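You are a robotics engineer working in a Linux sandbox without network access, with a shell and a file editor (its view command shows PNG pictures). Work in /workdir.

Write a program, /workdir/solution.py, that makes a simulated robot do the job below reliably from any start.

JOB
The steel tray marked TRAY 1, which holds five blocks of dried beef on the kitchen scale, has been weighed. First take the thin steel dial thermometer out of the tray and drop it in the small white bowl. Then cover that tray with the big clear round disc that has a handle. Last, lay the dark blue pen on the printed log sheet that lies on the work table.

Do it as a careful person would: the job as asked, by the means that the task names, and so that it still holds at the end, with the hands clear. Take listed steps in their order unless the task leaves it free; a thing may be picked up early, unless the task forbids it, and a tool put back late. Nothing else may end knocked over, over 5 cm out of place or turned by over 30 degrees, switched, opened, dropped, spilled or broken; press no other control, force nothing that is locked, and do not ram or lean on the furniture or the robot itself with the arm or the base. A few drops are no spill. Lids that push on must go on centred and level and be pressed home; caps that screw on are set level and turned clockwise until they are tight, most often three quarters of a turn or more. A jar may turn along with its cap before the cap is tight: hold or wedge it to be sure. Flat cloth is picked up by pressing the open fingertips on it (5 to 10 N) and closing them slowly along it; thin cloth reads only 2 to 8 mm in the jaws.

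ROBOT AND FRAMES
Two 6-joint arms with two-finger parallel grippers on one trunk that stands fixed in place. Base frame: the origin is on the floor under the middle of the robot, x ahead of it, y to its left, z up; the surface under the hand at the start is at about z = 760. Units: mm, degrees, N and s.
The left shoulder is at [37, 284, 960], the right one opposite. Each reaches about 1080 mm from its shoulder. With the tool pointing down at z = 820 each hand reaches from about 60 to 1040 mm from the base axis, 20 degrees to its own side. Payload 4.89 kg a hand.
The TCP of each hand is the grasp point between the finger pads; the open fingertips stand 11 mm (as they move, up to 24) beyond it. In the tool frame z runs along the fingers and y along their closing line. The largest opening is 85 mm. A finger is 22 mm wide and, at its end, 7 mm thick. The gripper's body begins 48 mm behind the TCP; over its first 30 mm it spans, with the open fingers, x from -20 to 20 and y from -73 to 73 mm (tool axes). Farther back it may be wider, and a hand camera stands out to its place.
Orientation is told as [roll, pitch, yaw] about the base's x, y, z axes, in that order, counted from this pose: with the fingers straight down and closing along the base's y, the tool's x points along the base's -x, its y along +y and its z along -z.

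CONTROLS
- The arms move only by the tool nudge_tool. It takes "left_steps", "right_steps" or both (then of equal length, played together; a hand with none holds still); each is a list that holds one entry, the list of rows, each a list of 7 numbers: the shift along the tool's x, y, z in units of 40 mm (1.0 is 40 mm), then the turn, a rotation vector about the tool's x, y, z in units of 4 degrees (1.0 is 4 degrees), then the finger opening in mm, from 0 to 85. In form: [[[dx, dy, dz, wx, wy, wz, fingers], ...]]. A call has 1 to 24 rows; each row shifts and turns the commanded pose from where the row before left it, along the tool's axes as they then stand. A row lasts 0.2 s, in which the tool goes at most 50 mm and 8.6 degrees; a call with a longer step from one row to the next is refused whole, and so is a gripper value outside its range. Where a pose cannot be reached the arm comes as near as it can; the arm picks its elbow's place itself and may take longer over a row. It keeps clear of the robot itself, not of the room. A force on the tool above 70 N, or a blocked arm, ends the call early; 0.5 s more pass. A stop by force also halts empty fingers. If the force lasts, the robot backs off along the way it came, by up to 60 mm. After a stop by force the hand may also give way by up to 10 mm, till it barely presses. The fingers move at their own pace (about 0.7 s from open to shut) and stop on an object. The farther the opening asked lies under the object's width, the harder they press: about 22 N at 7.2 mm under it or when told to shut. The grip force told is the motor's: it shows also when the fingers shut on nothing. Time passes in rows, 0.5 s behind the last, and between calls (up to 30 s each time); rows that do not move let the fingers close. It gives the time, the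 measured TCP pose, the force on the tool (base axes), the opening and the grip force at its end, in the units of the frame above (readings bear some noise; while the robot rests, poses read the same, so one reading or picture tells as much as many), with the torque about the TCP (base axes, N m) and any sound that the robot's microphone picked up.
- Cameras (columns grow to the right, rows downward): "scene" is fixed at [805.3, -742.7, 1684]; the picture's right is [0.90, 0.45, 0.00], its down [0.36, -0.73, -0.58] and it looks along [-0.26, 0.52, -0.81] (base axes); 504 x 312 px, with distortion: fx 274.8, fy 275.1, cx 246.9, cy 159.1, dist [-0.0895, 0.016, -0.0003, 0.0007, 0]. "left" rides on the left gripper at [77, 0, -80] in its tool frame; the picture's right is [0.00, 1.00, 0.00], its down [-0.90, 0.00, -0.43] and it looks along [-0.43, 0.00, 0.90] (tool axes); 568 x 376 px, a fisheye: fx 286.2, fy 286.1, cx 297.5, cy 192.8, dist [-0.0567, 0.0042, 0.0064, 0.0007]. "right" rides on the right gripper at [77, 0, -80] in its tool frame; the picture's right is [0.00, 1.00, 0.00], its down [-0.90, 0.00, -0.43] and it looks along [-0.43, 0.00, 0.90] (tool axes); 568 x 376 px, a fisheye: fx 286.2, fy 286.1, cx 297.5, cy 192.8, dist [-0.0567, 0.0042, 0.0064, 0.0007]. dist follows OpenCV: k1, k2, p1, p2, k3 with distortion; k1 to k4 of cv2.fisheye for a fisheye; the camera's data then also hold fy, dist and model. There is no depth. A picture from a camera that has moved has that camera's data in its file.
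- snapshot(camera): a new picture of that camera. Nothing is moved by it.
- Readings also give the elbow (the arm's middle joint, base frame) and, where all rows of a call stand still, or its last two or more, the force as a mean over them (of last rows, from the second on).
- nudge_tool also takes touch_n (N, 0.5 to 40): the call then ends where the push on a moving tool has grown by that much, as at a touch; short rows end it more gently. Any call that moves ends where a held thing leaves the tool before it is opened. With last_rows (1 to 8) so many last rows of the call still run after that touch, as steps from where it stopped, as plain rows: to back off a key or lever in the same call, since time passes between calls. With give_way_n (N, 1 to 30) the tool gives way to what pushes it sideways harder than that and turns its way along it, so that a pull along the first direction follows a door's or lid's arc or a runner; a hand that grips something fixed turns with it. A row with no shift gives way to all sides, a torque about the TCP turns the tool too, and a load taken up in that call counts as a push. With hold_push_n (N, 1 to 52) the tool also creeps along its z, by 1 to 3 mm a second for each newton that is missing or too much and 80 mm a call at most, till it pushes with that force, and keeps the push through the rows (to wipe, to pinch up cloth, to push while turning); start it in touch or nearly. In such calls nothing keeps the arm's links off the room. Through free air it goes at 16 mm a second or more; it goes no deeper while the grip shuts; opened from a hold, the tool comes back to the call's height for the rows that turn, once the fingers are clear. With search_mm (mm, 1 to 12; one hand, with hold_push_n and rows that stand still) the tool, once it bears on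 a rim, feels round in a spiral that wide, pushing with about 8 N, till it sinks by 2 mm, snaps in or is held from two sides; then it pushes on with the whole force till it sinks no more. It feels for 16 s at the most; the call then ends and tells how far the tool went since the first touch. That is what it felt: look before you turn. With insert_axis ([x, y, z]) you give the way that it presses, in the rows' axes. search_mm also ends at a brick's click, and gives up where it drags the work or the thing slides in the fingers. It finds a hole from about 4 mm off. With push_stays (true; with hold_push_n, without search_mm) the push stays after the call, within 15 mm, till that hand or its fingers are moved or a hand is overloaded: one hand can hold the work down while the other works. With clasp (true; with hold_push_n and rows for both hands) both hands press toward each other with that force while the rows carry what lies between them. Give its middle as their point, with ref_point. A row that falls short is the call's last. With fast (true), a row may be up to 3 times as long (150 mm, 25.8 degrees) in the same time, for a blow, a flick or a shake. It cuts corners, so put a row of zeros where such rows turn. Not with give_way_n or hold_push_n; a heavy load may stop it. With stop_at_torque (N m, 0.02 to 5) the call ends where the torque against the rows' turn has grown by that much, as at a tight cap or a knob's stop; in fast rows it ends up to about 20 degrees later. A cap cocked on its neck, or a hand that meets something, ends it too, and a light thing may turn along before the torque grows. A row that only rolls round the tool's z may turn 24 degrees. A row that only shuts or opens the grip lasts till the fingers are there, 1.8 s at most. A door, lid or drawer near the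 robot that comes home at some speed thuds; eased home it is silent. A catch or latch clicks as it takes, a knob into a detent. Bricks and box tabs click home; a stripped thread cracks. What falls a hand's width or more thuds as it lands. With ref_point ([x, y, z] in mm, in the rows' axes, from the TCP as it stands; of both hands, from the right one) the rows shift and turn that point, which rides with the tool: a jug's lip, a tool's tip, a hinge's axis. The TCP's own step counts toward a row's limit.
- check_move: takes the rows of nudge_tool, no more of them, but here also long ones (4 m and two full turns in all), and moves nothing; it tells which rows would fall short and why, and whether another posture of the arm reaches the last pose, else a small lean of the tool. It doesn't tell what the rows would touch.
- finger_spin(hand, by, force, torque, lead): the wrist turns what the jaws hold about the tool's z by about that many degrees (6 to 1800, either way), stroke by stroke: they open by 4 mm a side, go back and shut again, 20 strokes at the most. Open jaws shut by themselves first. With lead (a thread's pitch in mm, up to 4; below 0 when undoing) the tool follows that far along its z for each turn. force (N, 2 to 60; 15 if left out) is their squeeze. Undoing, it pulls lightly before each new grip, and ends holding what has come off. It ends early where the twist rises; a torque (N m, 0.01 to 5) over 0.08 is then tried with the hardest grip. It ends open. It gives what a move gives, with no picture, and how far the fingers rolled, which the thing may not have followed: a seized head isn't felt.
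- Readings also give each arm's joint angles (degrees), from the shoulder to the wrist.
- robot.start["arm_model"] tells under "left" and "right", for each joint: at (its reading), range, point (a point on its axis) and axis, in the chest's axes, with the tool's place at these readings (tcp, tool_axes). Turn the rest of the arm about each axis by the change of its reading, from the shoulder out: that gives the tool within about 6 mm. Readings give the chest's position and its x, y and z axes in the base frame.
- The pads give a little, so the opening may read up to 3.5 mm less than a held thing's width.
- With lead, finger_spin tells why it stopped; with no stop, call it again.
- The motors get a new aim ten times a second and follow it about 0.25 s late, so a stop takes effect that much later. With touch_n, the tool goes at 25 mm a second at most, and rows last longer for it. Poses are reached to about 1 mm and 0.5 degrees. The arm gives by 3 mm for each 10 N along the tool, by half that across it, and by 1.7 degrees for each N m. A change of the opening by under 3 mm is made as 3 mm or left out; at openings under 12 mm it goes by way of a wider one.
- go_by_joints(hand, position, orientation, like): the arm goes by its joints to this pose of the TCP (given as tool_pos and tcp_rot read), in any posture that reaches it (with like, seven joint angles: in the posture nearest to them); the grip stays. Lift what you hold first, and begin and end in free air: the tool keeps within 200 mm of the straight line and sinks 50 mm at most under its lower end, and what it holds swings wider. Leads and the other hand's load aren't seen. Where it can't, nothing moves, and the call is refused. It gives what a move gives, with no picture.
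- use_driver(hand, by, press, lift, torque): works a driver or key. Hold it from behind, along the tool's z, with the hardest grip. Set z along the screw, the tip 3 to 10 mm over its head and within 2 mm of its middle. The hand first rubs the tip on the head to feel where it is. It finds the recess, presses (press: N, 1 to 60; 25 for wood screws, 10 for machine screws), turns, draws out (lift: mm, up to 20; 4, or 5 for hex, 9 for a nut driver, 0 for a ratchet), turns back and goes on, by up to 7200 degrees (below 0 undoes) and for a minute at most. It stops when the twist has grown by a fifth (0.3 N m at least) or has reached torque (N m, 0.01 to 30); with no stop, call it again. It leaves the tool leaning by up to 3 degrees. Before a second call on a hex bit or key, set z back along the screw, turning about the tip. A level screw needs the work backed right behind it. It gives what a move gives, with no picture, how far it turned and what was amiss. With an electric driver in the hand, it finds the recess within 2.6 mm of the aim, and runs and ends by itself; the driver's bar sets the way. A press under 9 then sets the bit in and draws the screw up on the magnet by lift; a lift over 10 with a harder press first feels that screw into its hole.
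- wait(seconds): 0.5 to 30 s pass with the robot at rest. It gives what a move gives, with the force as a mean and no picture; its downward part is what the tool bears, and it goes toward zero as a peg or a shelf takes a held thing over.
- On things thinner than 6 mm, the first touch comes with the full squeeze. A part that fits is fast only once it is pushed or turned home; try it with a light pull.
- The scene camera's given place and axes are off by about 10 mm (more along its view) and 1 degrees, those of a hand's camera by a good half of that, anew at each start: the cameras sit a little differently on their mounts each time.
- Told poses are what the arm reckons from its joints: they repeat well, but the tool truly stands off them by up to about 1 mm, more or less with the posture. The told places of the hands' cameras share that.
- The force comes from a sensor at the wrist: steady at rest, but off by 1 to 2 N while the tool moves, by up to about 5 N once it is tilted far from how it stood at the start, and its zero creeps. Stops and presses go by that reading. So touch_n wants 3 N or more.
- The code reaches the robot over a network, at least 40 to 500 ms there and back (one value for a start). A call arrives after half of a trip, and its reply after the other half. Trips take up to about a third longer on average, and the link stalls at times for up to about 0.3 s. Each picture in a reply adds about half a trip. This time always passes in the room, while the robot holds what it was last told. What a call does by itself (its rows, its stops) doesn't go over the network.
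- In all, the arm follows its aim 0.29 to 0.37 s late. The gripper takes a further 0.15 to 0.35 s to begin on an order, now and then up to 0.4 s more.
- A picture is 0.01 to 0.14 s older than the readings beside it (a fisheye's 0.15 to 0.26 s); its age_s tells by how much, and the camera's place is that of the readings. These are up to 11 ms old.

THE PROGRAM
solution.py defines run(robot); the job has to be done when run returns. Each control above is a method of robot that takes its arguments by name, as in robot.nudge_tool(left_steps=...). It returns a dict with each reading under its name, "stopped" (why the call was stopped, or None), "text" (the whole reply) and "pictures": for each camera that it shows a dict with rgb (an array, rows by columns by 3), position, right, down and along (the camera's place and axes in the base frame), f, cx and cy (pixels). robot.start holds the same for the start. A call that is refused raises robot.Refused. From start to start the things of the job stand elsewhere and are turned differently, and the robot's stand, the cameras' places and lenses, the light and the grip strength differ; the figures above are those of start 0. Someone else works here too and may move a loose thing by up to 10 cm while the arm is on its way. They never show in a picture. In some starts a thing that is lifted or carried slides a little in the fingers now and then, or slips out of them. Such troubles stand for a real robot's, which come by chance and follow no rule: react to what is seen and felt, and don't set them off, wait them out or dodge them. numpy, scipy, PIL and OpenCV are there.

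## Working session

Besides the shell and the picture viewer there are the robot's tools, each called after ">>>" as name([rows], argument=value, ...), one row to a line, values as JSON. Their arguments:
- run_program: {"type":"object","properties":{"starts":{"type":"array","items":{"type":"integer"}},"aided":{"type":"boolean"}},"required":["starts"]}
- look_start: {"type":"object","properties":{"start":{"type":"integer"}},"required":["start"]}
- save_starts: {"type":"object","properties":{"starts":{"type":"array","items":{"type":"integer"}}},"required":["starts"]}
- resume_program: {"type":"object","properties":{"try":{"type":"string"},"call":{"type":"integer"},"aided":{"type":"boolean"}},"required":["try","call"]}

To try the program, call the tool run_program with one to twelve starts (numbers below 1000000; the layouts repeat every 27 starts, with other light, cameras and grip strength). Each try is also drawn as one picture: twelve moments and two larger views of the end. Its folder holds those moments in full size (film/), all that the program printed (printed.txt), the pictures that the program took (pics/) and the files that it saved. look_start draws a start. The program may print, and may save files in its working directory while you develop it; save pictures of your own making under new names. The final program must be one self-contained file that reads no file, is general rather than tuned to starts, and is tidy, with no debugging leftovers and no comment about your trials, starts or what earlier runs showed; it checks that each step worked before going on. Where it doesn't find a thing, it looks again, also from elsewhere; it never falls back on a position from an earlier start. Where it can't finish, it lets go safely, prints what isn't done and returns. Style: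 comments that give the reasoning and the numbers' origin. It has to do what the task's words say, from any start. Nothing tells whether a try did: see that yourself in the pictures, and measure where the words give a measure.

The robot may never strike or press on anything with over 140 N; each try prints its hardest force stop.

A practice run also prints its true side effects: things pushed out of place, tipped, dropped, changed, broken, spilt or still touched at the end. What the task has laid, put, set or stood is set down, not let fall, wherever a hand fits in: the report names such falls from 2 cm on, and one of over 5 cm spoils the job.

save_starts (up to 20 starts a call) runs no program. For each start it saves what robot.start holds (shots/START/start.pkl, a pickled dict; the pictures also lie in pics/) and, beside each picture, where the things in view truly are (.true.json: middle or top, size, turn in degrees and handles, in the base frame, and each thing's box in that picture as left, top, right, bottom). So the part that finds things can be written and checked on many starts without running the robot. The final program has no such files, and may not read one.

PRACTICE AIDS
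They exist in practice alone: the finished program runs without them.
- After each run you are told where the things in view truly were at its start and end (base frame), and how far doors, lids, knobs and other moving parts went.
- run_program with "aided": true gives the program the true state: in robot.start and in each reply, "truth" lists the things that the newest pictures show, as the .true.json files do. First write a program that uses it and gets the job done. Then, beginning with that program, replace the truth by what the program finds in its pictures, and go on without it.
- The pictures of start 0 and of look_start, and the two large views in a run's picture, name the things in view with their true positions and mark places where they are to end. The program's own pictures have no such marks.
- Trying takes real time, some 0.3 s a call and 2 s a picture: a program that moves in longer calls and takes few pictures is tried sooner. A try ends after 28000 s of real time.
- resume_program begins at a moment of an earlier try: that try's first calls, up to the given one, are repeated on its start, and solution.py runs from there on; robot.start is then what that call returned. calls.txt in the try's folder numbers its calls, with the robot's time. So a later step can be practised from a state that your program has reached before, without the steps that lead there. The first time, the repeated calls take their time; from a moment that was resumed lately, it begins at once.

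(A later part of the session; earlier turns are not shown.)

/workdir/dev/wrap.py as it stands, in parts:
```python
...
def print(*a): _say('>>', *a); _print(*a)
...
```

>>> run_program(starts=[1019,1020,1021,1022,1023,1024,1025,1026])

```text
start 1019: the program ran to its end; ended at 174 s after 86 calls; force stops 0; side effects: none; picture: runs/017_start1019/film.png
truly, at the start (base frame, mm): dial thermometer middle [845.0, -178.0, 819.0], turned 4.0 degrees; small bowl middle [761.0, -435.0, 794.0], turned 2.0 degrees; clear baffle disc middle [449.0, -283.0, 778.0], turned 159.0 degrees; steel tray middle [847.0, 33.0, 806.0], turned -96.0 degrees; ballpoint pen middle [585.0, 169.0, 765.0], turned -123.0 degrees; batch log sheet middle [759.0, 291.0, 760.0], its own corners [[644.0, 425.0, 760.0], [657.0, 147.0, 760.0], [873.0, 156.0, 760.0], [860.0, 435.0, 760.0]], 100% lying open; scale on key middle [738.0, 93.0, 785.0], slid to -0.0 (shut 0.0, open 2.0); tare key middle [729.0, 6.0, 785.0], slid to -0.0 (shut 0.0, open 2.0); dark beef block middle [854.0, 122.0, 807.0], turned -96.0 degrees; kitchen scale middle [800.0, 41.0, 778.0], turned -96.0 degrees; dark beef block middle [865.0, 215.0, 807.0], turned -96.0 degrees; beef and onion block middle [844.0, 21.0, 807.0], turned -96.0 degrees; beef and onion block middle [819.0, -174.0, 807.0], turned -96.0 degrees; baking paper liner middle [847.0, 33.0, 799.0], its own corners [[783.0, 289.0, 799.0], [731.0, -204.0, 799.0], [911.0, -223.0, 799.0], [963.0, 271.0, 799.0]], 100% lying open; door latch middle [935.0, 43.0, 1213.0], turned to 0.0 degrees (shut 0.0, open 90.0)
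truly, at the end (base frame, mm): dial thermometer middle [762.0, -435.0, 806.0], turned -90.0 degrees; small bowl middle [760.0, -436.0, 794.0], turned 1.0 degrees; clear baffle disc middle [842.0, 35.0, 835.0], turned -166.0 degrees; steel tray middle [847.0, 33.0, 806.0], turned -96.0 degrees; ballpoint pen middle [699.0, 288.0, 765.0], turned -88.0 degrees; batch log sheet middle [759.0, 291.0, 760.0], its own corners [[644.0, 425.0, 760.0], [657.0, 147.0, 760.0], [873.0, 156.0, 760.0], [860.0, 435.0, 760.0]], 100% lying open; mixing bowl middle [630.0, -660.0, 810.0], turned -90.0 degrees; paper clip middle [751.0, 409.0, 761.0], turned -86.0 degrees; scale on key middle [738.0, 93.0, 785.0], slid to -0.0 (shut 0.0, open 2.0); dark beef block middle [865.0, 215.0, 807.0], turned -96.0 degrees; marker pen middle [749.0, -687.0, 768.0], turned 178.0 degrees; dark beef block middle [854.0, 122.0, 807.0], turned -96.0 degrees; scoop middle [615.0, -825.0, 781.0], turned 0.0 degrees; jar lid middle [805.0, -590.0, 768.0], turned -90.0 degrees; tare key middle [729.0, 6.0, 785.0], slid to -0.0 (shut 0.0, open 2.0); kitchen scale middle [800.0, 41.0, 778.0], turned -96.0 degrees
truly, parts that move: scale on key slides from 0 (shut) to 2 (open) mm: -0 at the start, -0 to -0 on the way, -0 at the end; tare key slides from 0 (shut) to 2 (open) mm: -0 at the start, -0 to -0 on the way, -0 at the end; door latch turns from 0 (shut) to 90 (open) degrees: 0 at the start, 0 to 0 on the way, 0 at the end; dryer door turns from 0 (shut) to 115 (open) degrees: 0 at the start, 0 to 0 on the way, 0 at the end; flashlight tail button slides from 0 (shut) to 2 (open) mm: -0 at the start, -0 to -0 on the way, -0 at the end
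Done: thermometer into the bowl.
Done: disc onto the tray.
Done: pen onto the log sheet.

start 1020: the program ran to its end; ended at 173 s after 86 calls; force stops 0; side effects: none; picture: runs/017_start1020/film.png
truly, at the start (base frame, mm): dial thermometer middle [845.0, -128.0, 819.0], turned 4.0 degrees; small bowl middle [899.0, -337.0, 794.0], turned 29.0 degrees; clear baffle disc middle [448.0, -201.0, 778.0], turned 27.0 degrees; steel tray middle [847.0, 83.0, 806.0], turned -96.0 degrees; ballpoint pen middle [588.0, 146.0, 765.0], turned 76.0 degrees; batch log sheet middle [759.0, 341.0, 760.0], its own corners [[644.0, 475.0, 760.0], [657.0, 197.0, 760.0], [873.0, 206.0, 760.0], [860.0, 485.0, 760.0]], 100% lying open; scale on key middle [738.0, 143.0, 785.0], slid to -0.0 (shut 0.0, open 2.0); tare key middle [729.0, 56.0, 785.0], slid to -0.0 (shut 0.0, open 2.0); mixing bowl middle [630.0, -610.0, 810.0], turned -90.0 degrees; kitchen scale middle [800.0, 91.0, 778.0], turned -96.0 degrees; door latch middle [935.0, 93.0, 1213.0], turned to 0.0 degrees (shut 0.0, open 90.0); beef and onion block middle [819.0, -124.0, 807.0], turned -96.0 degrees; dark beef block middle [854.0, 172.0, 807.0], turned -96.0 degrees; beef and onion block middle [844.0, 71.0, 807.0], turned -96.0 degrees; baking paper liner middle [847.0, 83.0, 799.0], its own corners [[783.0, 339.0, 799.0], [731.0, -154.0, 799.0], [911.0, -173.0, 799.0], [963.0, 321.0, 799.0]], 100% lying open; dark beef block middle [865.0, 265.0, 807.0], turned -96.0 degrees
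truly, at the end (base frame, mm): dial thermometer middle [927.0, -328.0, 809.0], turned -87.0 degrees; small bowl middle [899.0, -337.0, 794.0], turned 29.0 degrees; clear baffle disc middle [845.0, 82.0, 835.0], turned 61.0 degrees; steel tray middle [847.0, 83.0, 806.0], turned -96.0 degrees; ballpoint pen middle [700.0, 337.0, 765.0], turned 92.0 degrees; batch log sheet middle [759.0, 341.0, 760.0], its own corners [[644.0, 475.0, 760.0], [657.0, 197.0, 760.0], [873.0, 206.0, 760.0], [860.0, 485.0, 760.0]], 100% lying open; mixing bowl middle [630.0, -610.0, 810.0], turned -90.0 degrees; scale on key middle [738.0, 143.0, 785.0], slid to -0.0 (shut 0.0, open 2.0); dark beef block middle [865.0, 265.0, 807.0], turned -96.0 degrees; paper clip middle [751.0, 459.0, 761.0], turned -86.0 degrees; scoop middle [615.0, -775.0, 781.0], turned 0.0 degrees; dark beef block middle [854.0, 172.0, 807.0], turned -96.0 degrees; marker pen middle [749.0, -637.0, 768.0], turned 178.0 degrees; tare key middle [729.0, 56.0, 785.0], slid to -0.0 (shut 0.0, open 2.0); marker cap middle [747.0, -687.0, 768.0], turned 177.0 degrees; open foil bag middle [560.0, -925.0, 883.0]
truly, parts that move: scale on key slides from 0 (shut) to 2 (open) mm: -0 at the start, -0 to -0 on the way, -0 at the end; tare key slides from 0 (shut) to 2 (open) mm: -0 at the start, -0 to -0 on the way, -0 at the end; door latch turns from 0 (shut) to 90 (open) degrees: 0 at the start, 0 to 0 on the way, 0 at the end; dryer door turns from 0 (shut) to 115 (open) degrees: 0 at the start, 0 to 0 on the way, 0 at the end; flashlight tail button slides from 0 (shut) to 2 (open) mm: -0 at the start, -0 to -0 on the way, -0 at the end
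Done: thermometer into the bowl.
Done: disc onto the tray.
Done: pen onto the log sheet.

start 1021: the program ran to its end; ended at 215 s after 101 calls; force stops 0; side effects: none; picture: runs/017_start1021/film.png
truly, at the start (base frame, mm): dial thermometer middle [845.0, -128.0, 819.0], turned 4.0 degrees; small bowl middle [785.0, -380.0, 794.0], turned -120.0 degrees; clear baffle disc middle [416.0, -254.0, 778.0], turned 0.0 degrees; steel tray middle [847.0, 83.0, 806.0], turned -96.0 degrees; ballpoint pen middle [565.0, 34.0, 765.0], turned 136.0 degrees; batch log sheet middle [758.0, 341.0, 760.0], its own corners [[644.0, 475.0, 760.0], [657.0, 197.0, 760.0], [873.0, 207.0, 760.0], [860.0, 485.0, 760.0]], 100% lying open; scale on key middle [738.0, 143.0, 785.0], slid to -0.0 (shut 0.0, open 2.0); tare key middle [729.0, 56.0, 785.0], slid to -0.0 (shut 0.0, open 2.0); mixing bowl middle [630.0, -610.0, 810.0], turned -90.0 degrees; kitchen scale middle [800.0, 91.0, 778.0], turned -96.0 degrees; dark beef block middle [854.0, 173.0, 807.0], turned -96.0 degrees; beef and onion block middle [844.0, 71.0, 807.0], turned -96.0 degrees; baking paper liner middle [847.0, 84.0, 799.0], its own corners [[783.0, 340.0, 799.0], [731.0, -154.0, 799.0], [911.0, -173.0, 799.0], [963.0, 321.0, 799.0]], 100% lying open; beef and onion block middle [819.0, -124.0, 807.0], turned -96.0 degrees; door latch middle [935.0, 93.0, 1213.0], turned to 0.0 degrees (shut 0.0, open 90.0); jar lid middle [805.0, -540.0, 768.0], turned -90.0 degrees
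truly, at the end (base frame, mm): dial thermometer middle [820.0, -379.0, 810.0], turned -124.0 degrees; small bowl middle [785.0, -380.0, 794.0], turned -120.0 degrees; clear baffle disc middle [845.0, 82.0, 835.0], turned 38.0 degrees; steel tray middle [847.0, 84.0, 806.0], turned -96.0 degrees; ballpoint pen middle [698.0, 337.0, 765.0], turned 93.0 degrees; batch log sheet middle [752.0, 340.0, 760.0], its own corners [[639.0, 476.0, 760.0], [649.0, 197.0, 760.0], [864.0, 205.0, 760.0], [855.0, 483.0, 760.0]], 100% lying open; mixing bowl middle [630.0, -610.0, 810.0], turned -90.0 degrees; scale on key middle [738.0, 143.0, 785.0], slid to -0.0 (shut 0.0, open 2.0); paper clip middle [745.0, 458.0, 761.0], turned -87.0 degrees; dark beef block middle [865.0, 265.0, 807.0], turned -96.0 degrees; scoop middle [615.0, -775.0, 781.0], turned 0.0 degrees; dark beef block middle [854.0, 173.0, 807.0], turned -96.0 degrees; tare key middle [729.0, 56.0, 785.0], slid to -0.0 (shut 0.0, open 2.0); open foil bag middle [560.0, -925.0, 883.0]; kitchen scale middle [800.0, 92.0, 778.0], turned -96.0 degrees; jar lid middle [810.0, -765.0, 815.0], turned -90.0 degrees
truly, parts that move: scale on key slides from 0 (shut) to 2 (open) mm: -0 at the start, -0 to -0 on the way, -0 at the end; tare key slides from 0 (shut) to 2 (open) mm: -0 at the start, -0 to -0 on the way, -0 at the end; door latch turns from 0 (shut) to 90 (open) degrees: 0 at the start, 0 to 0 on the way, 0 at the end; dryer door turns from 0 (shut) to 115 (open) degrees: 0 at the start, 0 to 0 on the way, 0 at the end; flashlight tail button slides from 0 (shut) to 2 (open) mm: -0 at the start, -0 to -0 on the way, -0 at the end
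Done: thermometer into the bowl.
Done: disc onto the tray.
The pen slipped out of the fingers.
The pen is not in its place; trying again.
Done: pen onto the log sheet.

start 1022: the program ran to its end; ended at 200 s after 86 calls; force stops 0; side effects: none; picture: runs/017_start1022/film.png
truly, at the start (base frame, mm): dial thermometer middle [845.0, -178.0, 819.0], turned 4.0 degrees; small bowl middle [861.0, -367.0, 794.0], turned 37.0 degrees; clear baffle disc middle [400.0, -337.0, 778.0], turned -91.0 degrees; steel tray middle [847.0, 33.0, 806.0], turned -96.0 degrees; ballpoint pen middle [563.0, 159.0, 765.0], turned 35.0 degrees; batch log sheet middle [759.0, 291.0, 760.0], its own corners [[644.0, 425.0, 760.0], [657.0, 147.0, 760.0], [873.0, 156.0, 760.0], [860.0, 435.0, 760.0]], 100% lying open; beef and onion block middle [819.0, -174.0, 807.0], turned -96.0 degrees; door latch middle [935.0, 43.0, 1213.0], turned to 0.0 degrees (shut 0.0, open 90.0); scale on key middle [738.0, 93.0, 785.0], slid to -0.0 (shut 0.0, open 2.0); tare key middle [729.0, 6.0, 785.0], slid to -0.0 (shut 0.0, open 2.0); beef and onion block middle [832.0, -81.0, 807.0], turned -96.0 degrees
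truly, at the end (base frame, mm): dial thermometer middle [887.0, -363.0, 808.0], turned -99.0 degrees; small bowl middle [861.0, -367.0, 794.0], turned 37.0 degrees; clear baffle disc middle [841.0, 36.0, 835.0], turned -51.0 degrees; steel tray middle [847.0, 33.0, 806.0], turned -96.0 degrees; ballpoint pen middle [699.0, 289.0, 765.0], turned 92.0 degrees; batch log sheet middle [759.0, 291.0, 760.0], its own corners [[644.0, 425.0, 760.0], [657.0, 147.0, 760.0], [873.0, 156.0, 760.0], [860.0, 435.0, 760.0]], 100% lying open; mixing bowl middle [630.0, -660.0, 810.0], turned -90.0 degrees; paper clip middle [751.0, 409.0, 761.0], turned -86.0 degrees; scale on key middle [738.0, 93.0, 785.0], slid to -0.0 (shut 0.0, open 2.0); dark beef block middle [865.0, 215.0, 807.0], turned -96.0 degrees; marker pen middle [749.0, -687.0, 768.0], turned 178.0 degrees; dark beef block middle [854.0, 122.0, 807.0], turned -96.0 degrees; scoop middle [615.0, -825.0, 781.0], turned 0.0 degrees; jar lid middle [805.0, -590.0, 768.0], turned -90.0 degrees; tare key middle [729.0, 6.0, 785.0], slid to -0.0 (shut 0.0, open 2.0); kitchen scale middle [800.0, 41.0, 778.0], turned -96.0 degrees
truly, parts that move: door latch turns from 0 (shut) to 90 (open) degrees: 0 at the start, 0 to 0 on the way, 0 at the end; scale on key slides from 0 (shut) to 2 (open) mm: -0 at the start, -0 to -0 on the way, -0 at the end; tare key slides from 0 (shut) to 2 (open) mm: -0 at the start, -0 to -0 on the way, -0 at the end; dryer door turns from 0 (shut) to 115 (open) degrees: 0 at the start, 0 to 0 on the way, 0 at the end; flashlight tail button slides from 0 (shut) to 2 (open) mm: -0 at the start, -0 to -0 on the way, -0 at the end
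Done: thermometer into the bowl.
Done: disc onto the tray.
Done: pen onto the log sheet.

start 1023: the program ran to its end; ended at 186 s after 87 calls; force stops 0; side effects: none; picture: runs/017_start1023/film.png
truly, at the start (base frame, mm): dial thermometer middle [895.0, -178.0, 819.0], turned 4.0 degrees; small bowl middle [887.0, -398.0, 794.0], turned -41.0 degrees; clear baffle disc middle [497.0, -296.0, 778.0], turned -35.0 degrees; steel tray middle [897.0, 33.0, 806.0], turned -96.0 degrees; ballpoint pen middle [639.0, 114.0, 765.0], turned 62.0 degrees; batch log sheet middle [808.0, 291.0, 760.0], its own corners [[694.0, 425.0, 760.0], [707.0, 147.0, 760.0], [923.0, 157.0, 760.0], [910.0, 435.0, 760.0]], 100% lying open; mixing bowl middle [680.0, -660.0, 810.0], turned -90.0 degrees; scale on key middle [788.0, 93.0, 785.0], slid to -0.0 (shut 0.0, open 2.0); paper clip middle [801.0, 409.0, 761.0], turned -86.0 degrees; jar lid middle [855.0, -590.0, 768.0], turned -90.0 degrees; dark beef block middle [915.0, 215.0, 807.0], turned -96.0 degrees; dark beef block middle [904.0, 123.0, 807.0], turned -96.0 degrees; tare key middle [779.0, 6.0, 785.0], slid to -0.0 (shut 0.0, open 2.0); beef and onion block middle [869.0, -174.0, 807.0], turned -96.0 degrees; marker pen middle [799.0, -687.0, 768.0], turned 178.0 degrees; quart jar middle [965.0, -595.0, 843.0], turned -90.0 degrees
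truly, at the end (base frame, mm): dial thermometer middle [915.0, -399.0, 808.0], turned -90.0 degrees; small bowl middle [887.0, -398.0, 794.0], turned -41.0 degrees; clear baffle disc middle [893.0, 33.0, 835.0], turned -1.0 degrees; steel tray middle [897.0, 33.0, 806.0], turned -96.0 degrees; ballpoint pen middle [748.0, 285.0, 765.0], turned 93.0 degrees; batch log sheet middle [808.0, 291.0, 760.0], its own corners [[694.0, 425.0, 760.0], [707.0, 147.0, 760.0], [923.0, 157.0, 760.0], [910.0, 435.0, 760.0]], 100% lying open; mixing bowl middle [680.0, -660.0, 810.0], turned -90.0 degrees; paper clip middle [801.0, 409.0, 761.0], turned -86.0 degrees; scale on key middle [788.0, 93.0, 785.0], slid to -0.0 (shut 0.0, open 2.0); dark beef block middle [915.0, 215.0, 807.0], turned -96.0 degrees; scoop middle [665.0, -825.0, 781.0], turned 0.0 degrees; marker pen middle [799.0, -687.0, 768.0], turned 178.0 degrees; dark beef block middle [904.0, 123.0, 807.0], turned -96.0 degrees; tare key middle [779.0, 6.0, 785.0], slid to -0.0 (shut 0.0, open 2.0); jar lid middle [855.0, -590.0, 768.0], turned -90.0 degrees; open foil bag middle [610.0, -975.0, 883.0]
truly, parts that move: scale on key slides from 0 (shut) to 2 (open) mm: -0 at the start, -0 to -0 on the way, -0 at the end; tare key slides from 0 (shut) to 2 (open) mm: -0 at the start, -0 to -0 on the way, -0 at the end; door latch turns from 0 (shut) to 90 (open) degrees: 0 at the start, 0 to 0 on the way, 0 at the end; dryer door turns from 0 (shut) to 115 (open) degrees: 0 at the start, 0 to 0 on the way, 0 at the end; flashlight tail button slides from 0 (shut) to 2 (open) mm: -0 at the start, -0 to -0 on the way, -0 at the end
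Done: thermometer into the bowl.
Done: disc onto the tray.
Done: pen onto the log sheet.

start 1024: the program ran to its end; ended at 179 s after 87 calls; force stops 0; side effects: none; picture: runs/017_start1024/film.png
truly, at the start (base frame, mm): dial thermometer middle [845.0, -128.0, 819.0], turned 4.0 degrees; small bowl middle [905.0, -380.0, 794.0], turned 108.0 degrees; clear baffle disc middle [501.0, -282.0, 778.0], turned -73.0 degrees; steel tray middle [847.0, 83.0, 806.0], turned -96.0 degrees; ballpoint pen middle [597.0, 157.0, 765.0], turned -115.0 degrees; batch log sheet middle [759.0, 341.0, 760.0], its own corners [[644.0, 475.0, 760.0], [657.0, 197.0, 760.0], [873.0, 206.0, 760.0], [860.0, 485.0, 760.0]], 100% lying open; mixing bowl middle [630.0, -610.0, 810.0], turned -90.0 degrees; scale on key middle [738.0, 143.0, 785.0], slid to -0.0 (shut 0.0, open 2.0); jar lid middle [805.0, -540.0, 768.0], turned -90.0 degrees; beef and onion block middle [819.0, -124.0, 807.0], turned -96.0 degrees; tare key middle [729.0, 56.0, 785.0], slid to -0.0 (shut 0.0, open 2.0); dark beef block middle [865.0, 265.0, 807.0], turned -96.0 degrees; dark beef block middle [854.0, 172.0, 807.0], turned -96.0 degrees; door latch middle [935.0, 93.0, 1213.0], turned to 0.0 degrees (shut 0.0, open 90.0); paper clip middle [751.0, 459.0, 761.0], turned -86.0 degrees; quart jar middle [915.0, -545.0, 843.0], turned -90.0 degrees
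truly, at the end (base frame, mm): dial thermometer middle [930.0, -373.0, 808.0], turned -86.0 degrees; small bowl middle [904.0, -380.0, 794.0], turned 108.0 degrees; clear baffle disc middle [846.0, 84.0, 835.0], turned -39.0 degrees; steel tray middle [847.0, 83.0, 806.0], turned -96.0 degrees; ballpoint pen middle [699.0, 336.0, 765.0], turned -87.0 degrees; batch log sheet middle [759.0, 341.0, 760.0], its own corners [[644.0, 475.0, 760.0], [657.0, 197.0, 760.0], [873.0, 206.0, 760.0], [860.0, 485.0, 760.0]], 100% lying open; mixing bowl middle [630.0, -610.0, 810.0], turned -90.0 degrees; scale on key middle [738.0, 143.0, 785.0], slid to -0.0 (shut 0.0, open 2.0); dark beef block middle [865.0, 265.0, 807.0], turned -96.0 degrees; paper clip middle [751.0, 459.0, 761.0], turned -86.0 degrees; scoop middle [615.0, -775.0, 781.0], turned 0.0 degrees; dark beef block middle [854.0, 172.0, 807.0], turned -96.0 degrees; tare key middle [729.0, 56.0, 785.0], slid to -0.0 (shut 0.0, open 2.0); marker pen middle [749.0, -637.0, 768.0], turned 178.0 degrees; open foil bag middle [560.0, -925.0, 883.0]; kitchen scale middle [800.0, 91.0, 778.0], turned -96.0 degrees
truly, parts that move: scale on key slides from 0 (shut) to 2 (open) mm: -0 at the start, -0 to -0 on the way, -0 at the end; tare key slides from 0 (shut) to 2 (open) mm: -0 at the start, -0 to -0 on the way, -0 at the end; door latch turns from 0 (shut) to 90 (open) degrees: 0 at the start, 0 to 0 on the way, 0 at the end; dryer door turns from 0 (shut) to 115 (open) degrees: 0 at the start, 0 to 0 on the way, 0 at the end; flashlight tail button slides from 0 (shut) to 2 (open) mm: -0 at the start, -0 to -0 on the way, -0 at the end
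Done: thermometer into the bowl.
Done: disc onto the tray.
Done: pen onto the log sheet.

start 1025: the program ran to its end; ended at 175 s after 87 calls; force stops 0; side effects: none; picture: runs/017_start1025/film.png
truly, at the start (base frame, mm): dial thermometer middle [845.0, -128.0, 819.0], turned 4.0 degrees; small bowl middle [831.0, -323.0, 794.0], turned -18.0 degrees; clear baffle disc middle [411.0, -178.0, 778.0], turned 72.0 degrees; steel tray middle [847.0, 83.0, 806.0], turned -96.0 degrees; ballpoint pen middle [652.0, 10.0, 765.0], turned 103.0 degrees; batch log sheet middle [758.0, 341.0, 760.0], its own corners [[644.0, 475.0, 760.0], [657.0, 197.0, 760.0], [873.0, 207.0, 760.0], [860.0, 485.0, 760.0]], 100% lying open; scale on key middle [738.0, 143.0, 785.0], slid to -0.0 (shut 0.0, open 2.0); tare key middle [729.0, 56.0, 785.0], slid to -0.0 (shut 0.0, open 2.0); kitchen scale middle [800.0, 91.0, 778.0], turned -96.0 degrees; beef and onion block middle [844.0, 71.0, 807.0], turned -96.0 degrees; dark beef block middle [854.0, 173.0, 807.0], turned -96.0 degrees; baking paper liner middle [847.0, 84.0, 799.0], its own corners [[783.0, 340.0, 799.0], [731.0, -154.0, 799.0], [911.0, -173.0, 799.0], [963.0, 321.0, 799.0]], 100% lying open; mixing bowl middle [630.0, -610.0, 810.0], turned -90.0 degrees; beef and onion block middle [832.0, -31.0, 807.0], turned -96.0 degrees; dark beef block middle [865.0, 265.0, 807.0], turned -96.0 degrees; door latch middle [935.0, 93.0, 1213.0], turned to 0.0 degrees (shut 0.0, open 90.0)
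truly, at the end (base frame, mm): dial thermometer middle [865.0, -324.0, 810.0], turned -85.0 degrees; small bowl middle [831.0, -323.0, 794.0], turned -18.0 degrees; clear baffle disc middle [843.0, 80.0, 835.0], turned 109.0 degrees; steel tray middle [847.0, 83.0, 806.0], turned -96.0 degrees; ballpoint pen middle [759.0, 362.0, 765.0], turned -88.0 degrees; batch log sheet middle [758.0, 341.0, 760.0], its own corners [[644.0, 475.0, 760.0], [657.0, 197.0, 760.0], [873.0, 207.0, 760.0], [860.0, 485.0, 760.0]], 100% lying open; mixing bowl middle [630.0, -610.0, 810.0], turned -90.0 degrees; scale on key middle [738.0, 143.0, 785.0], slid to -0.0 (shut 0.0, open 2.0); dark beef block middle [865.0, 265.0, 807.0], turned -96.0 degrees; paper clip middle [751.0, 459.0, 761.0], turned -86.0 degrees; dark beef block middle [854.0, 173.0, 807.0], turned -96.0 degrees; scoop middle [615.0, -775.0, 781.0], turned 0.0 degrees; tare key middle [729.0, 56.0, 785.0], slid to -0.0 (shut 0.0, open 2.0); marker pen middle [749.0, -637.0, 768.0], turned 178.0 degrees; open foil bag middle [560.0, -925.0, 883.0]; kitchen scale middle [800.0, 91.0, 778.0], turned -96.0 degrees
truly, parts that move: scale on key slides from 0 (shut) to 2 (open) mm: -0 at the start, -0 to -0 on the way, -0 at the end; tare key slides from 0 (shut) to 2 (open) mm: -0 at the start, -0 to -0 on the way, -0 at the end; door latch turns from 0 (shut) to 90 (open) degrees: 0 at the start, 0 to 0 on the way, 0 at the end; dryer door turns from 0 (shut) to 115 (open) degrees: 0 at the start, 0 to 0 on the way, 0 at the end; flashlight tail button slides from 0 (shut) to 2 (open) mm: -0 at the start, -0 to -0 on the way, -0 at the end
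Done: thermometer into the bowl.
Done: disc onto the tray.
Done: pen onto the log sheet.

start 1026: the program ran to its end; ended at 206 s after 102 calls; force stops 0; side effects: none; picture: runs/017_start1026/film.png
truly, at the start (base frame, mm): dial thermometer middle [845.0, -128.0, 819.0], turned 4.0 degrees; small bowl middle [847.0, -371.0, 794.0], turned -44.0 degrees; clear baffle disc middle [379.0, -317.0, 778.0], turned 5.0 degrees; steel tray middle [847.0, 83.0, 806.0], turned -96.0 degrees; ballpoint pen middle [579.0, 35.0, 765.0], turned -119.0 degrees; batch log sheet middle [759.0, 341.0, 760.0], its own corners [[644.0, 475.0, 760.0], [657.0, 197.0, 760.0], [873.0, 206.0, 760.0], [860.0, 485.0, 760.0]], 100% lying open; scale on key middle [738.0, 143.0, 785.0], slid to -0.0 (shut 0.0, open 2.0); tare key middle [729.0, 56.0, 785.0], slid to -0.0 (shut 0.0, open 2.0); beef and onion block middle [819.0, -124.0, 807.0], turned -96.0 degrees; dark beef block middle [854.0, 172.0, 807.0], turned -96.0 degrees; kitchen scale middle [800.0, 91.0, 778.0], turned -96.0 degrees; mixing bowl middle [630.0, -610.0, 810.0], turned -90.0 degrees; dark beef block middle [865.0, 265.0, 807.0], turned -96.0 degrees; beef and onion block middle [844.0, 71.0, 807.0], turned -96.0 degrees
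truly, at the end (base frame, mm): dial thermometer middle [880.0, -368.0, 810.0], turned -102.0 degrees; small bowl middle [847.0, -371.0, 794.0], turned -44.0 degrees; clear baffle disc middle [847.0, 82.0, 835.0], turned 48.0 degrees; steel tray middle [847.0, 83.0, 806.0], turned -96.0 degrees; ballpoint pen middle [700.0, 341.0, 765.0], turned -88.0 degrees; batch log sheet middle [759.0, 341.0, 760.0], its own corners [[644.0, 475.0, 760.0], [657.0, 197.0, 760.0], [873.0, 206.0, 760.0], [860.0, 485.0, 760.0]], 100% lying open; mixing bowl middle [630.0, -610.0, 810.0], turned -90.0 degrees; scale on key middle [738.0, 143.0, 785.0], slid to -0.0 (shut 0.0, open 2.0); dark beef block middle [865.0, 265.0, 807.0], turned -96.0 degrees; paper clip middle [751.0, 459.0, 761.0], turned -86.0 degrees; scoop middle [615.0, -775.0, 781.0], turned 0.0 degrees; dark beef block middle [854.0, 172.0, 807.0], turned -96.0 degrees; marker pen middle [749.0, -637.0, 768.0], turned 178.0 degrees; tare key middle [729.0, 56.0, 785.0], slid to -0.0 (shut 0.0, open 2.0); open foil bag middle [560.0, -925.0, 883.0]; kitchen scale middle [800.0, 91.0, 778.0], turned -96.0 degrees
truly, parts that move: scale on key slides from 0 (shut) to 2 (open) mm: -0 at the start, -0 to -0 on the way, -0 at the end; tare key slides from 0 (shut) to 2 (open) mm: -0 at the start, -0 to -0 on the way, -0 at the end; door latch turns from 0 (shut) to 90 (open) degrees: 0 at the start, 0 to 0 on the way, 0 at the end; dryer door turns from 0 (shut) to 115 (open) degrees: 0 at the start, 0 to 0 on the way, 0 at the end; flashlight tail button slides from 0 (shut) to 2 (open) mm: -0 at the start, -0 to -0 on the way, -0 at the end
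Done: thermometer into the bowl.
The disc was not gripped well; looking again.
Done: disc onto the tray.
Done: pen onto the log sheet.
```

```bash
cd /workdir && md5sum solution.py && wc -l solution.py && python3 -c "import ast;ast.parse(open('solution.py').read());print('parses')" && grep -nE "open\(|truth|pickle|imwrite|np\.save|np\.load" solution.py; ls runs | tail -30; ls runs/017_start1019
```

```text
1d7746126af6055232ee11a404484a61  solution.py
1147 solution.py
parses
013_start36
013_start37
014_start27
015_start1000
015_start1001
015_start1002
015_start1003
015_start1004
015_start1005
015_start1006
015_start1007
015_start1008
015_start1009
016_start1010
016_start1011
016_start1012
016_start1013
016_start1014
016_start1015
016_start1016
016_start1017
016_start1018
017_start1019
017_start1020
017_start1021
017_start1022
017_start1023
017_start1024
017_start1025
017_start1026
calls.txt
film
film.png
pics
printed.txt
solution.py
```

```bash
cd /workdir && for d in runs/015_* runs/016_* runs/017_*; do echo "== $d"; cat $d/printed.txt | head -20; done
```

```text
== runs/015_start1000
Done: thermometer into the bowl.
Done: disc onto the tray.
Done: pen onto the log sheet.
== runs/015_start1001
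Done: thermometer into the bowl.
Done: disc onto the tray.
Done: pen onto the log sheet.
== runs/015_start1002
Done: thermometer into the bowl.
Done: disc onto the tray.
Done: pen onto the log sheet.
== runs/015_start1003
Done: thermometer into the bowl.
Done: disc onto the tray.
The pen slipped out of the fingers.
The pen is not in its place; trying again.
The pen was not gripped well; looking again.
Done: pen onto the log sheet.
== runs/015_start1004
Done: thermometer into the bowl.
The disc slipped out of the fingers.
The disc is not in its place; trying again.
Done: disc onto the tray.
The pen slipped out of the fingers.
The pen is not in its place; trying again.
Done: pen onto the log sheet.
== runs/015_start1005
Done: thermometer into the bowl.
Done: disc onto the tray.
Done: pen onto the log sheet.
== runs/015_start1006
Done: thermometer into the bowl.
The disc slipped out of the fingers.
The disc is not in its place; trying again.
The disc slipped out of the fingers.
The disc is not in its place; trying again.
Done: disc onto the tray.
Done: pen onto the log sheet.
== runs/015_start1007
Done: thermometer into the bowl.
Done: disc onto the tray.
Done: pen onto the log sheet.
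== runs/015_start1008
Done: thermometer into the bowl.
Done: disc onto the tray.
Done: pen onto the log sheet.
== runs/015_start1009
Done: thermometer into the bowl.
The disc slipped out of the fingers.
The disc is not in its place; trying again.
Done: disc onto the tray.
Done: pen onto the log sheet.
== runs/016_start1010
Done: thermometer into the bowl.
The disc was not gripped well; looking again.
Done: disc onto the tray.
Done: pen onto the log sheet.
== runs/016_start1011
Done: thermometer into the bowl.
Done: disc onto the tray.
Done: pen onto the log sheet.
== runs/016_start1012
Done: thermometer into the bowl.
Done: disc onto the tray.
Done: pen onto the log sheet.
== runs/016_start1013
Done: thermometer into the bowl.
Done: disc onto the tray.
Done: pen onto the log sheet.
== runs/016_start1014
Done: thermometer into the bowl.
Done: disc onto the tray.
Done: pen onto the log sheet.
== runs/016_start1015
Done: thermometer into the bowl.
Done: disc onto the tray.
Done: pen onto the log sheet.
== runs/016_start1016
Done: thermometer into the bowl.
The disc was not gripped well; looking again.
Done: disc onto the tray.
Done: pen onto the log sheet.
== runs/016_start1017
Done: thermometer into the bowl.
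Done: disc onto the tray.
The pen was not gripped well; looking again.
Done: pen onto the log sheet.
== runs/016_start1018
Done: thermometer into the bowl.
Done: disc onto the tray.
Done: pen onto the log sheet.
== runs/017_start1019
Done: thermometer into the bowl.
Done: disc onto the tray.
Done: pen onto the log sheet.
== runs/017_start1020
Done: thermometer into the bowl.
Done: disc onto the tray.
Done: pen onto the log sheet.
== runs/017_start1021
Done: thermometer into the bowl.
Done: disc onto the tray.
The pen slipped out of the fingers.
The pen is not in its place; trying again.
Done: pen onto the log sheet.
== runs/017_start1022
Done: thermometer into the bowl.
Done: disc onto the tray.
Done: pen onto the log sheet.
== runs/017_start1023
Done: thermometer into the bowl.
Done: disc onto the tray.
Done: pen onto the log sheet.
== runs/017_start1024
Done: thermometer into the bowl.
Done: disc onto the tray.
Done: pen onto the log sheet.
== runs/017_start1025
Done: thermometer into the bowl.
Done: disc onto the tray.
Done: pen onto the log sheet.
== runs/017_start1026
Done: thermometer into the bowl.
The disc was not gripped well; looking again.
Done: disc onto the tray.
Done: pen onto the log sheet.
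```

View /workdir/runs/017_start1019/film.png

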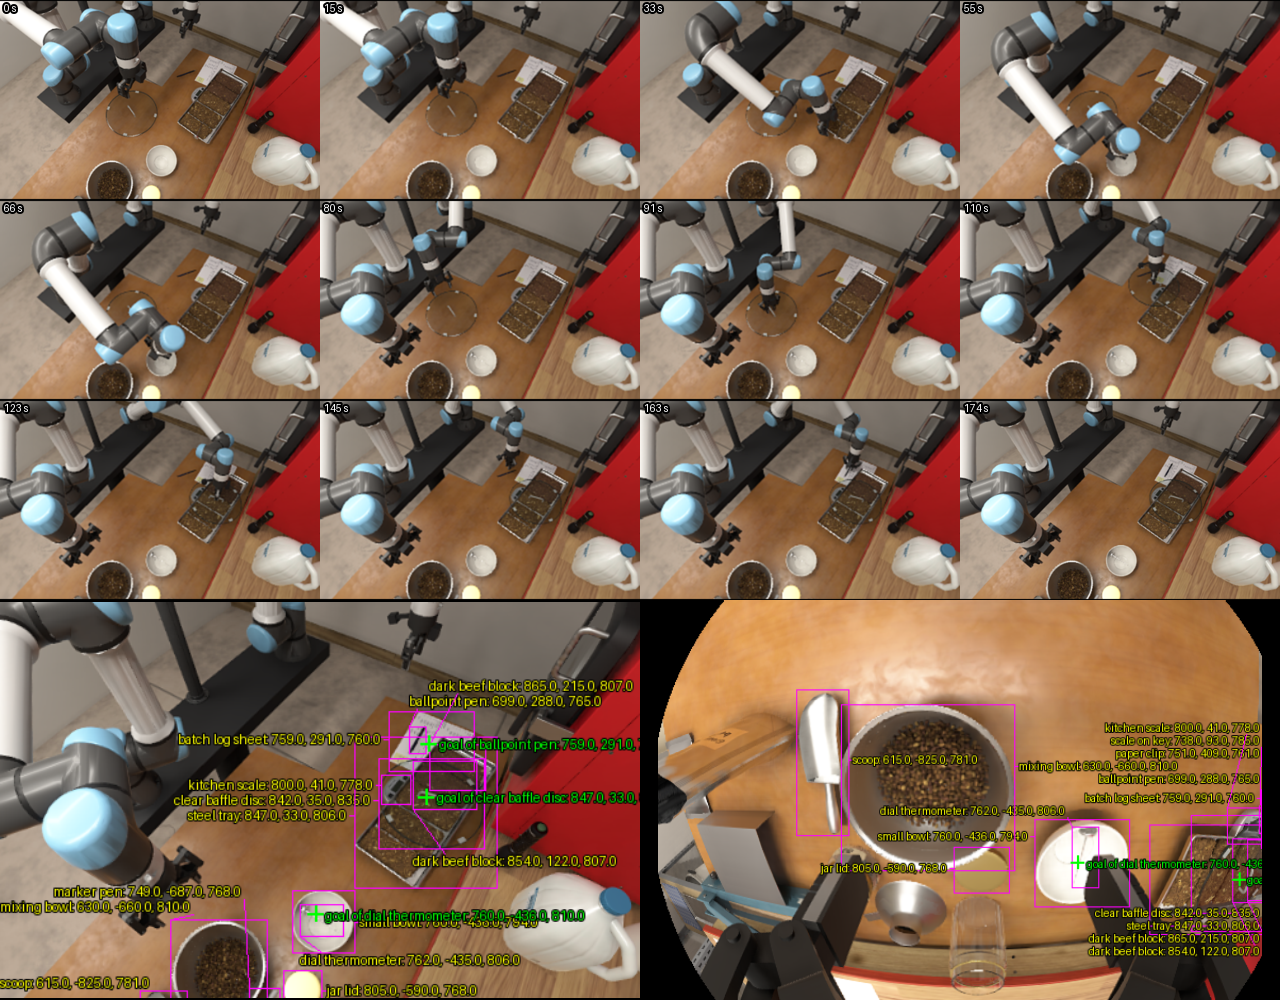

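View /workdir/runs/017_start1021/film.png

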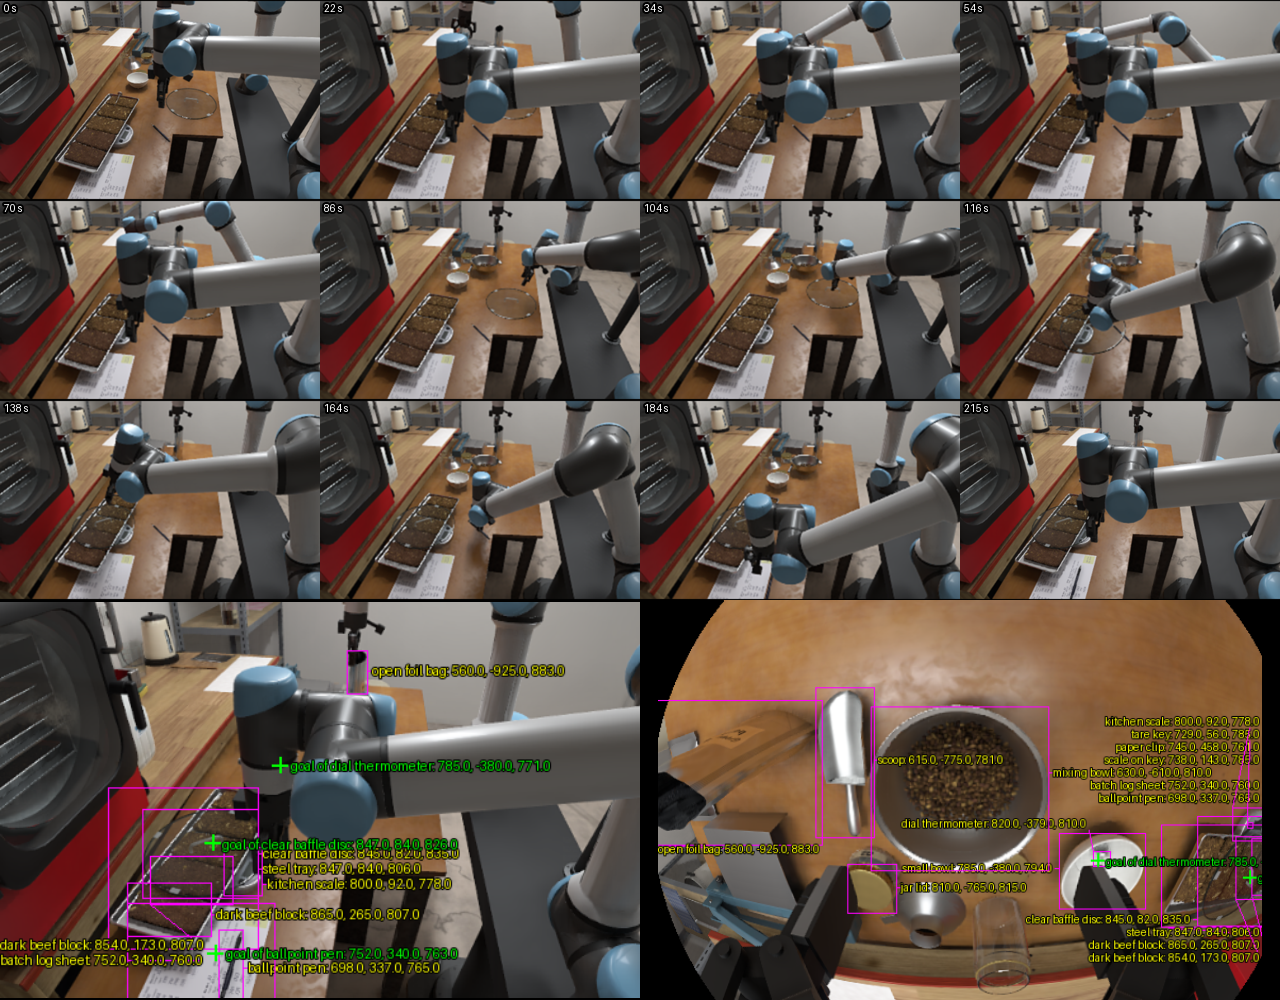

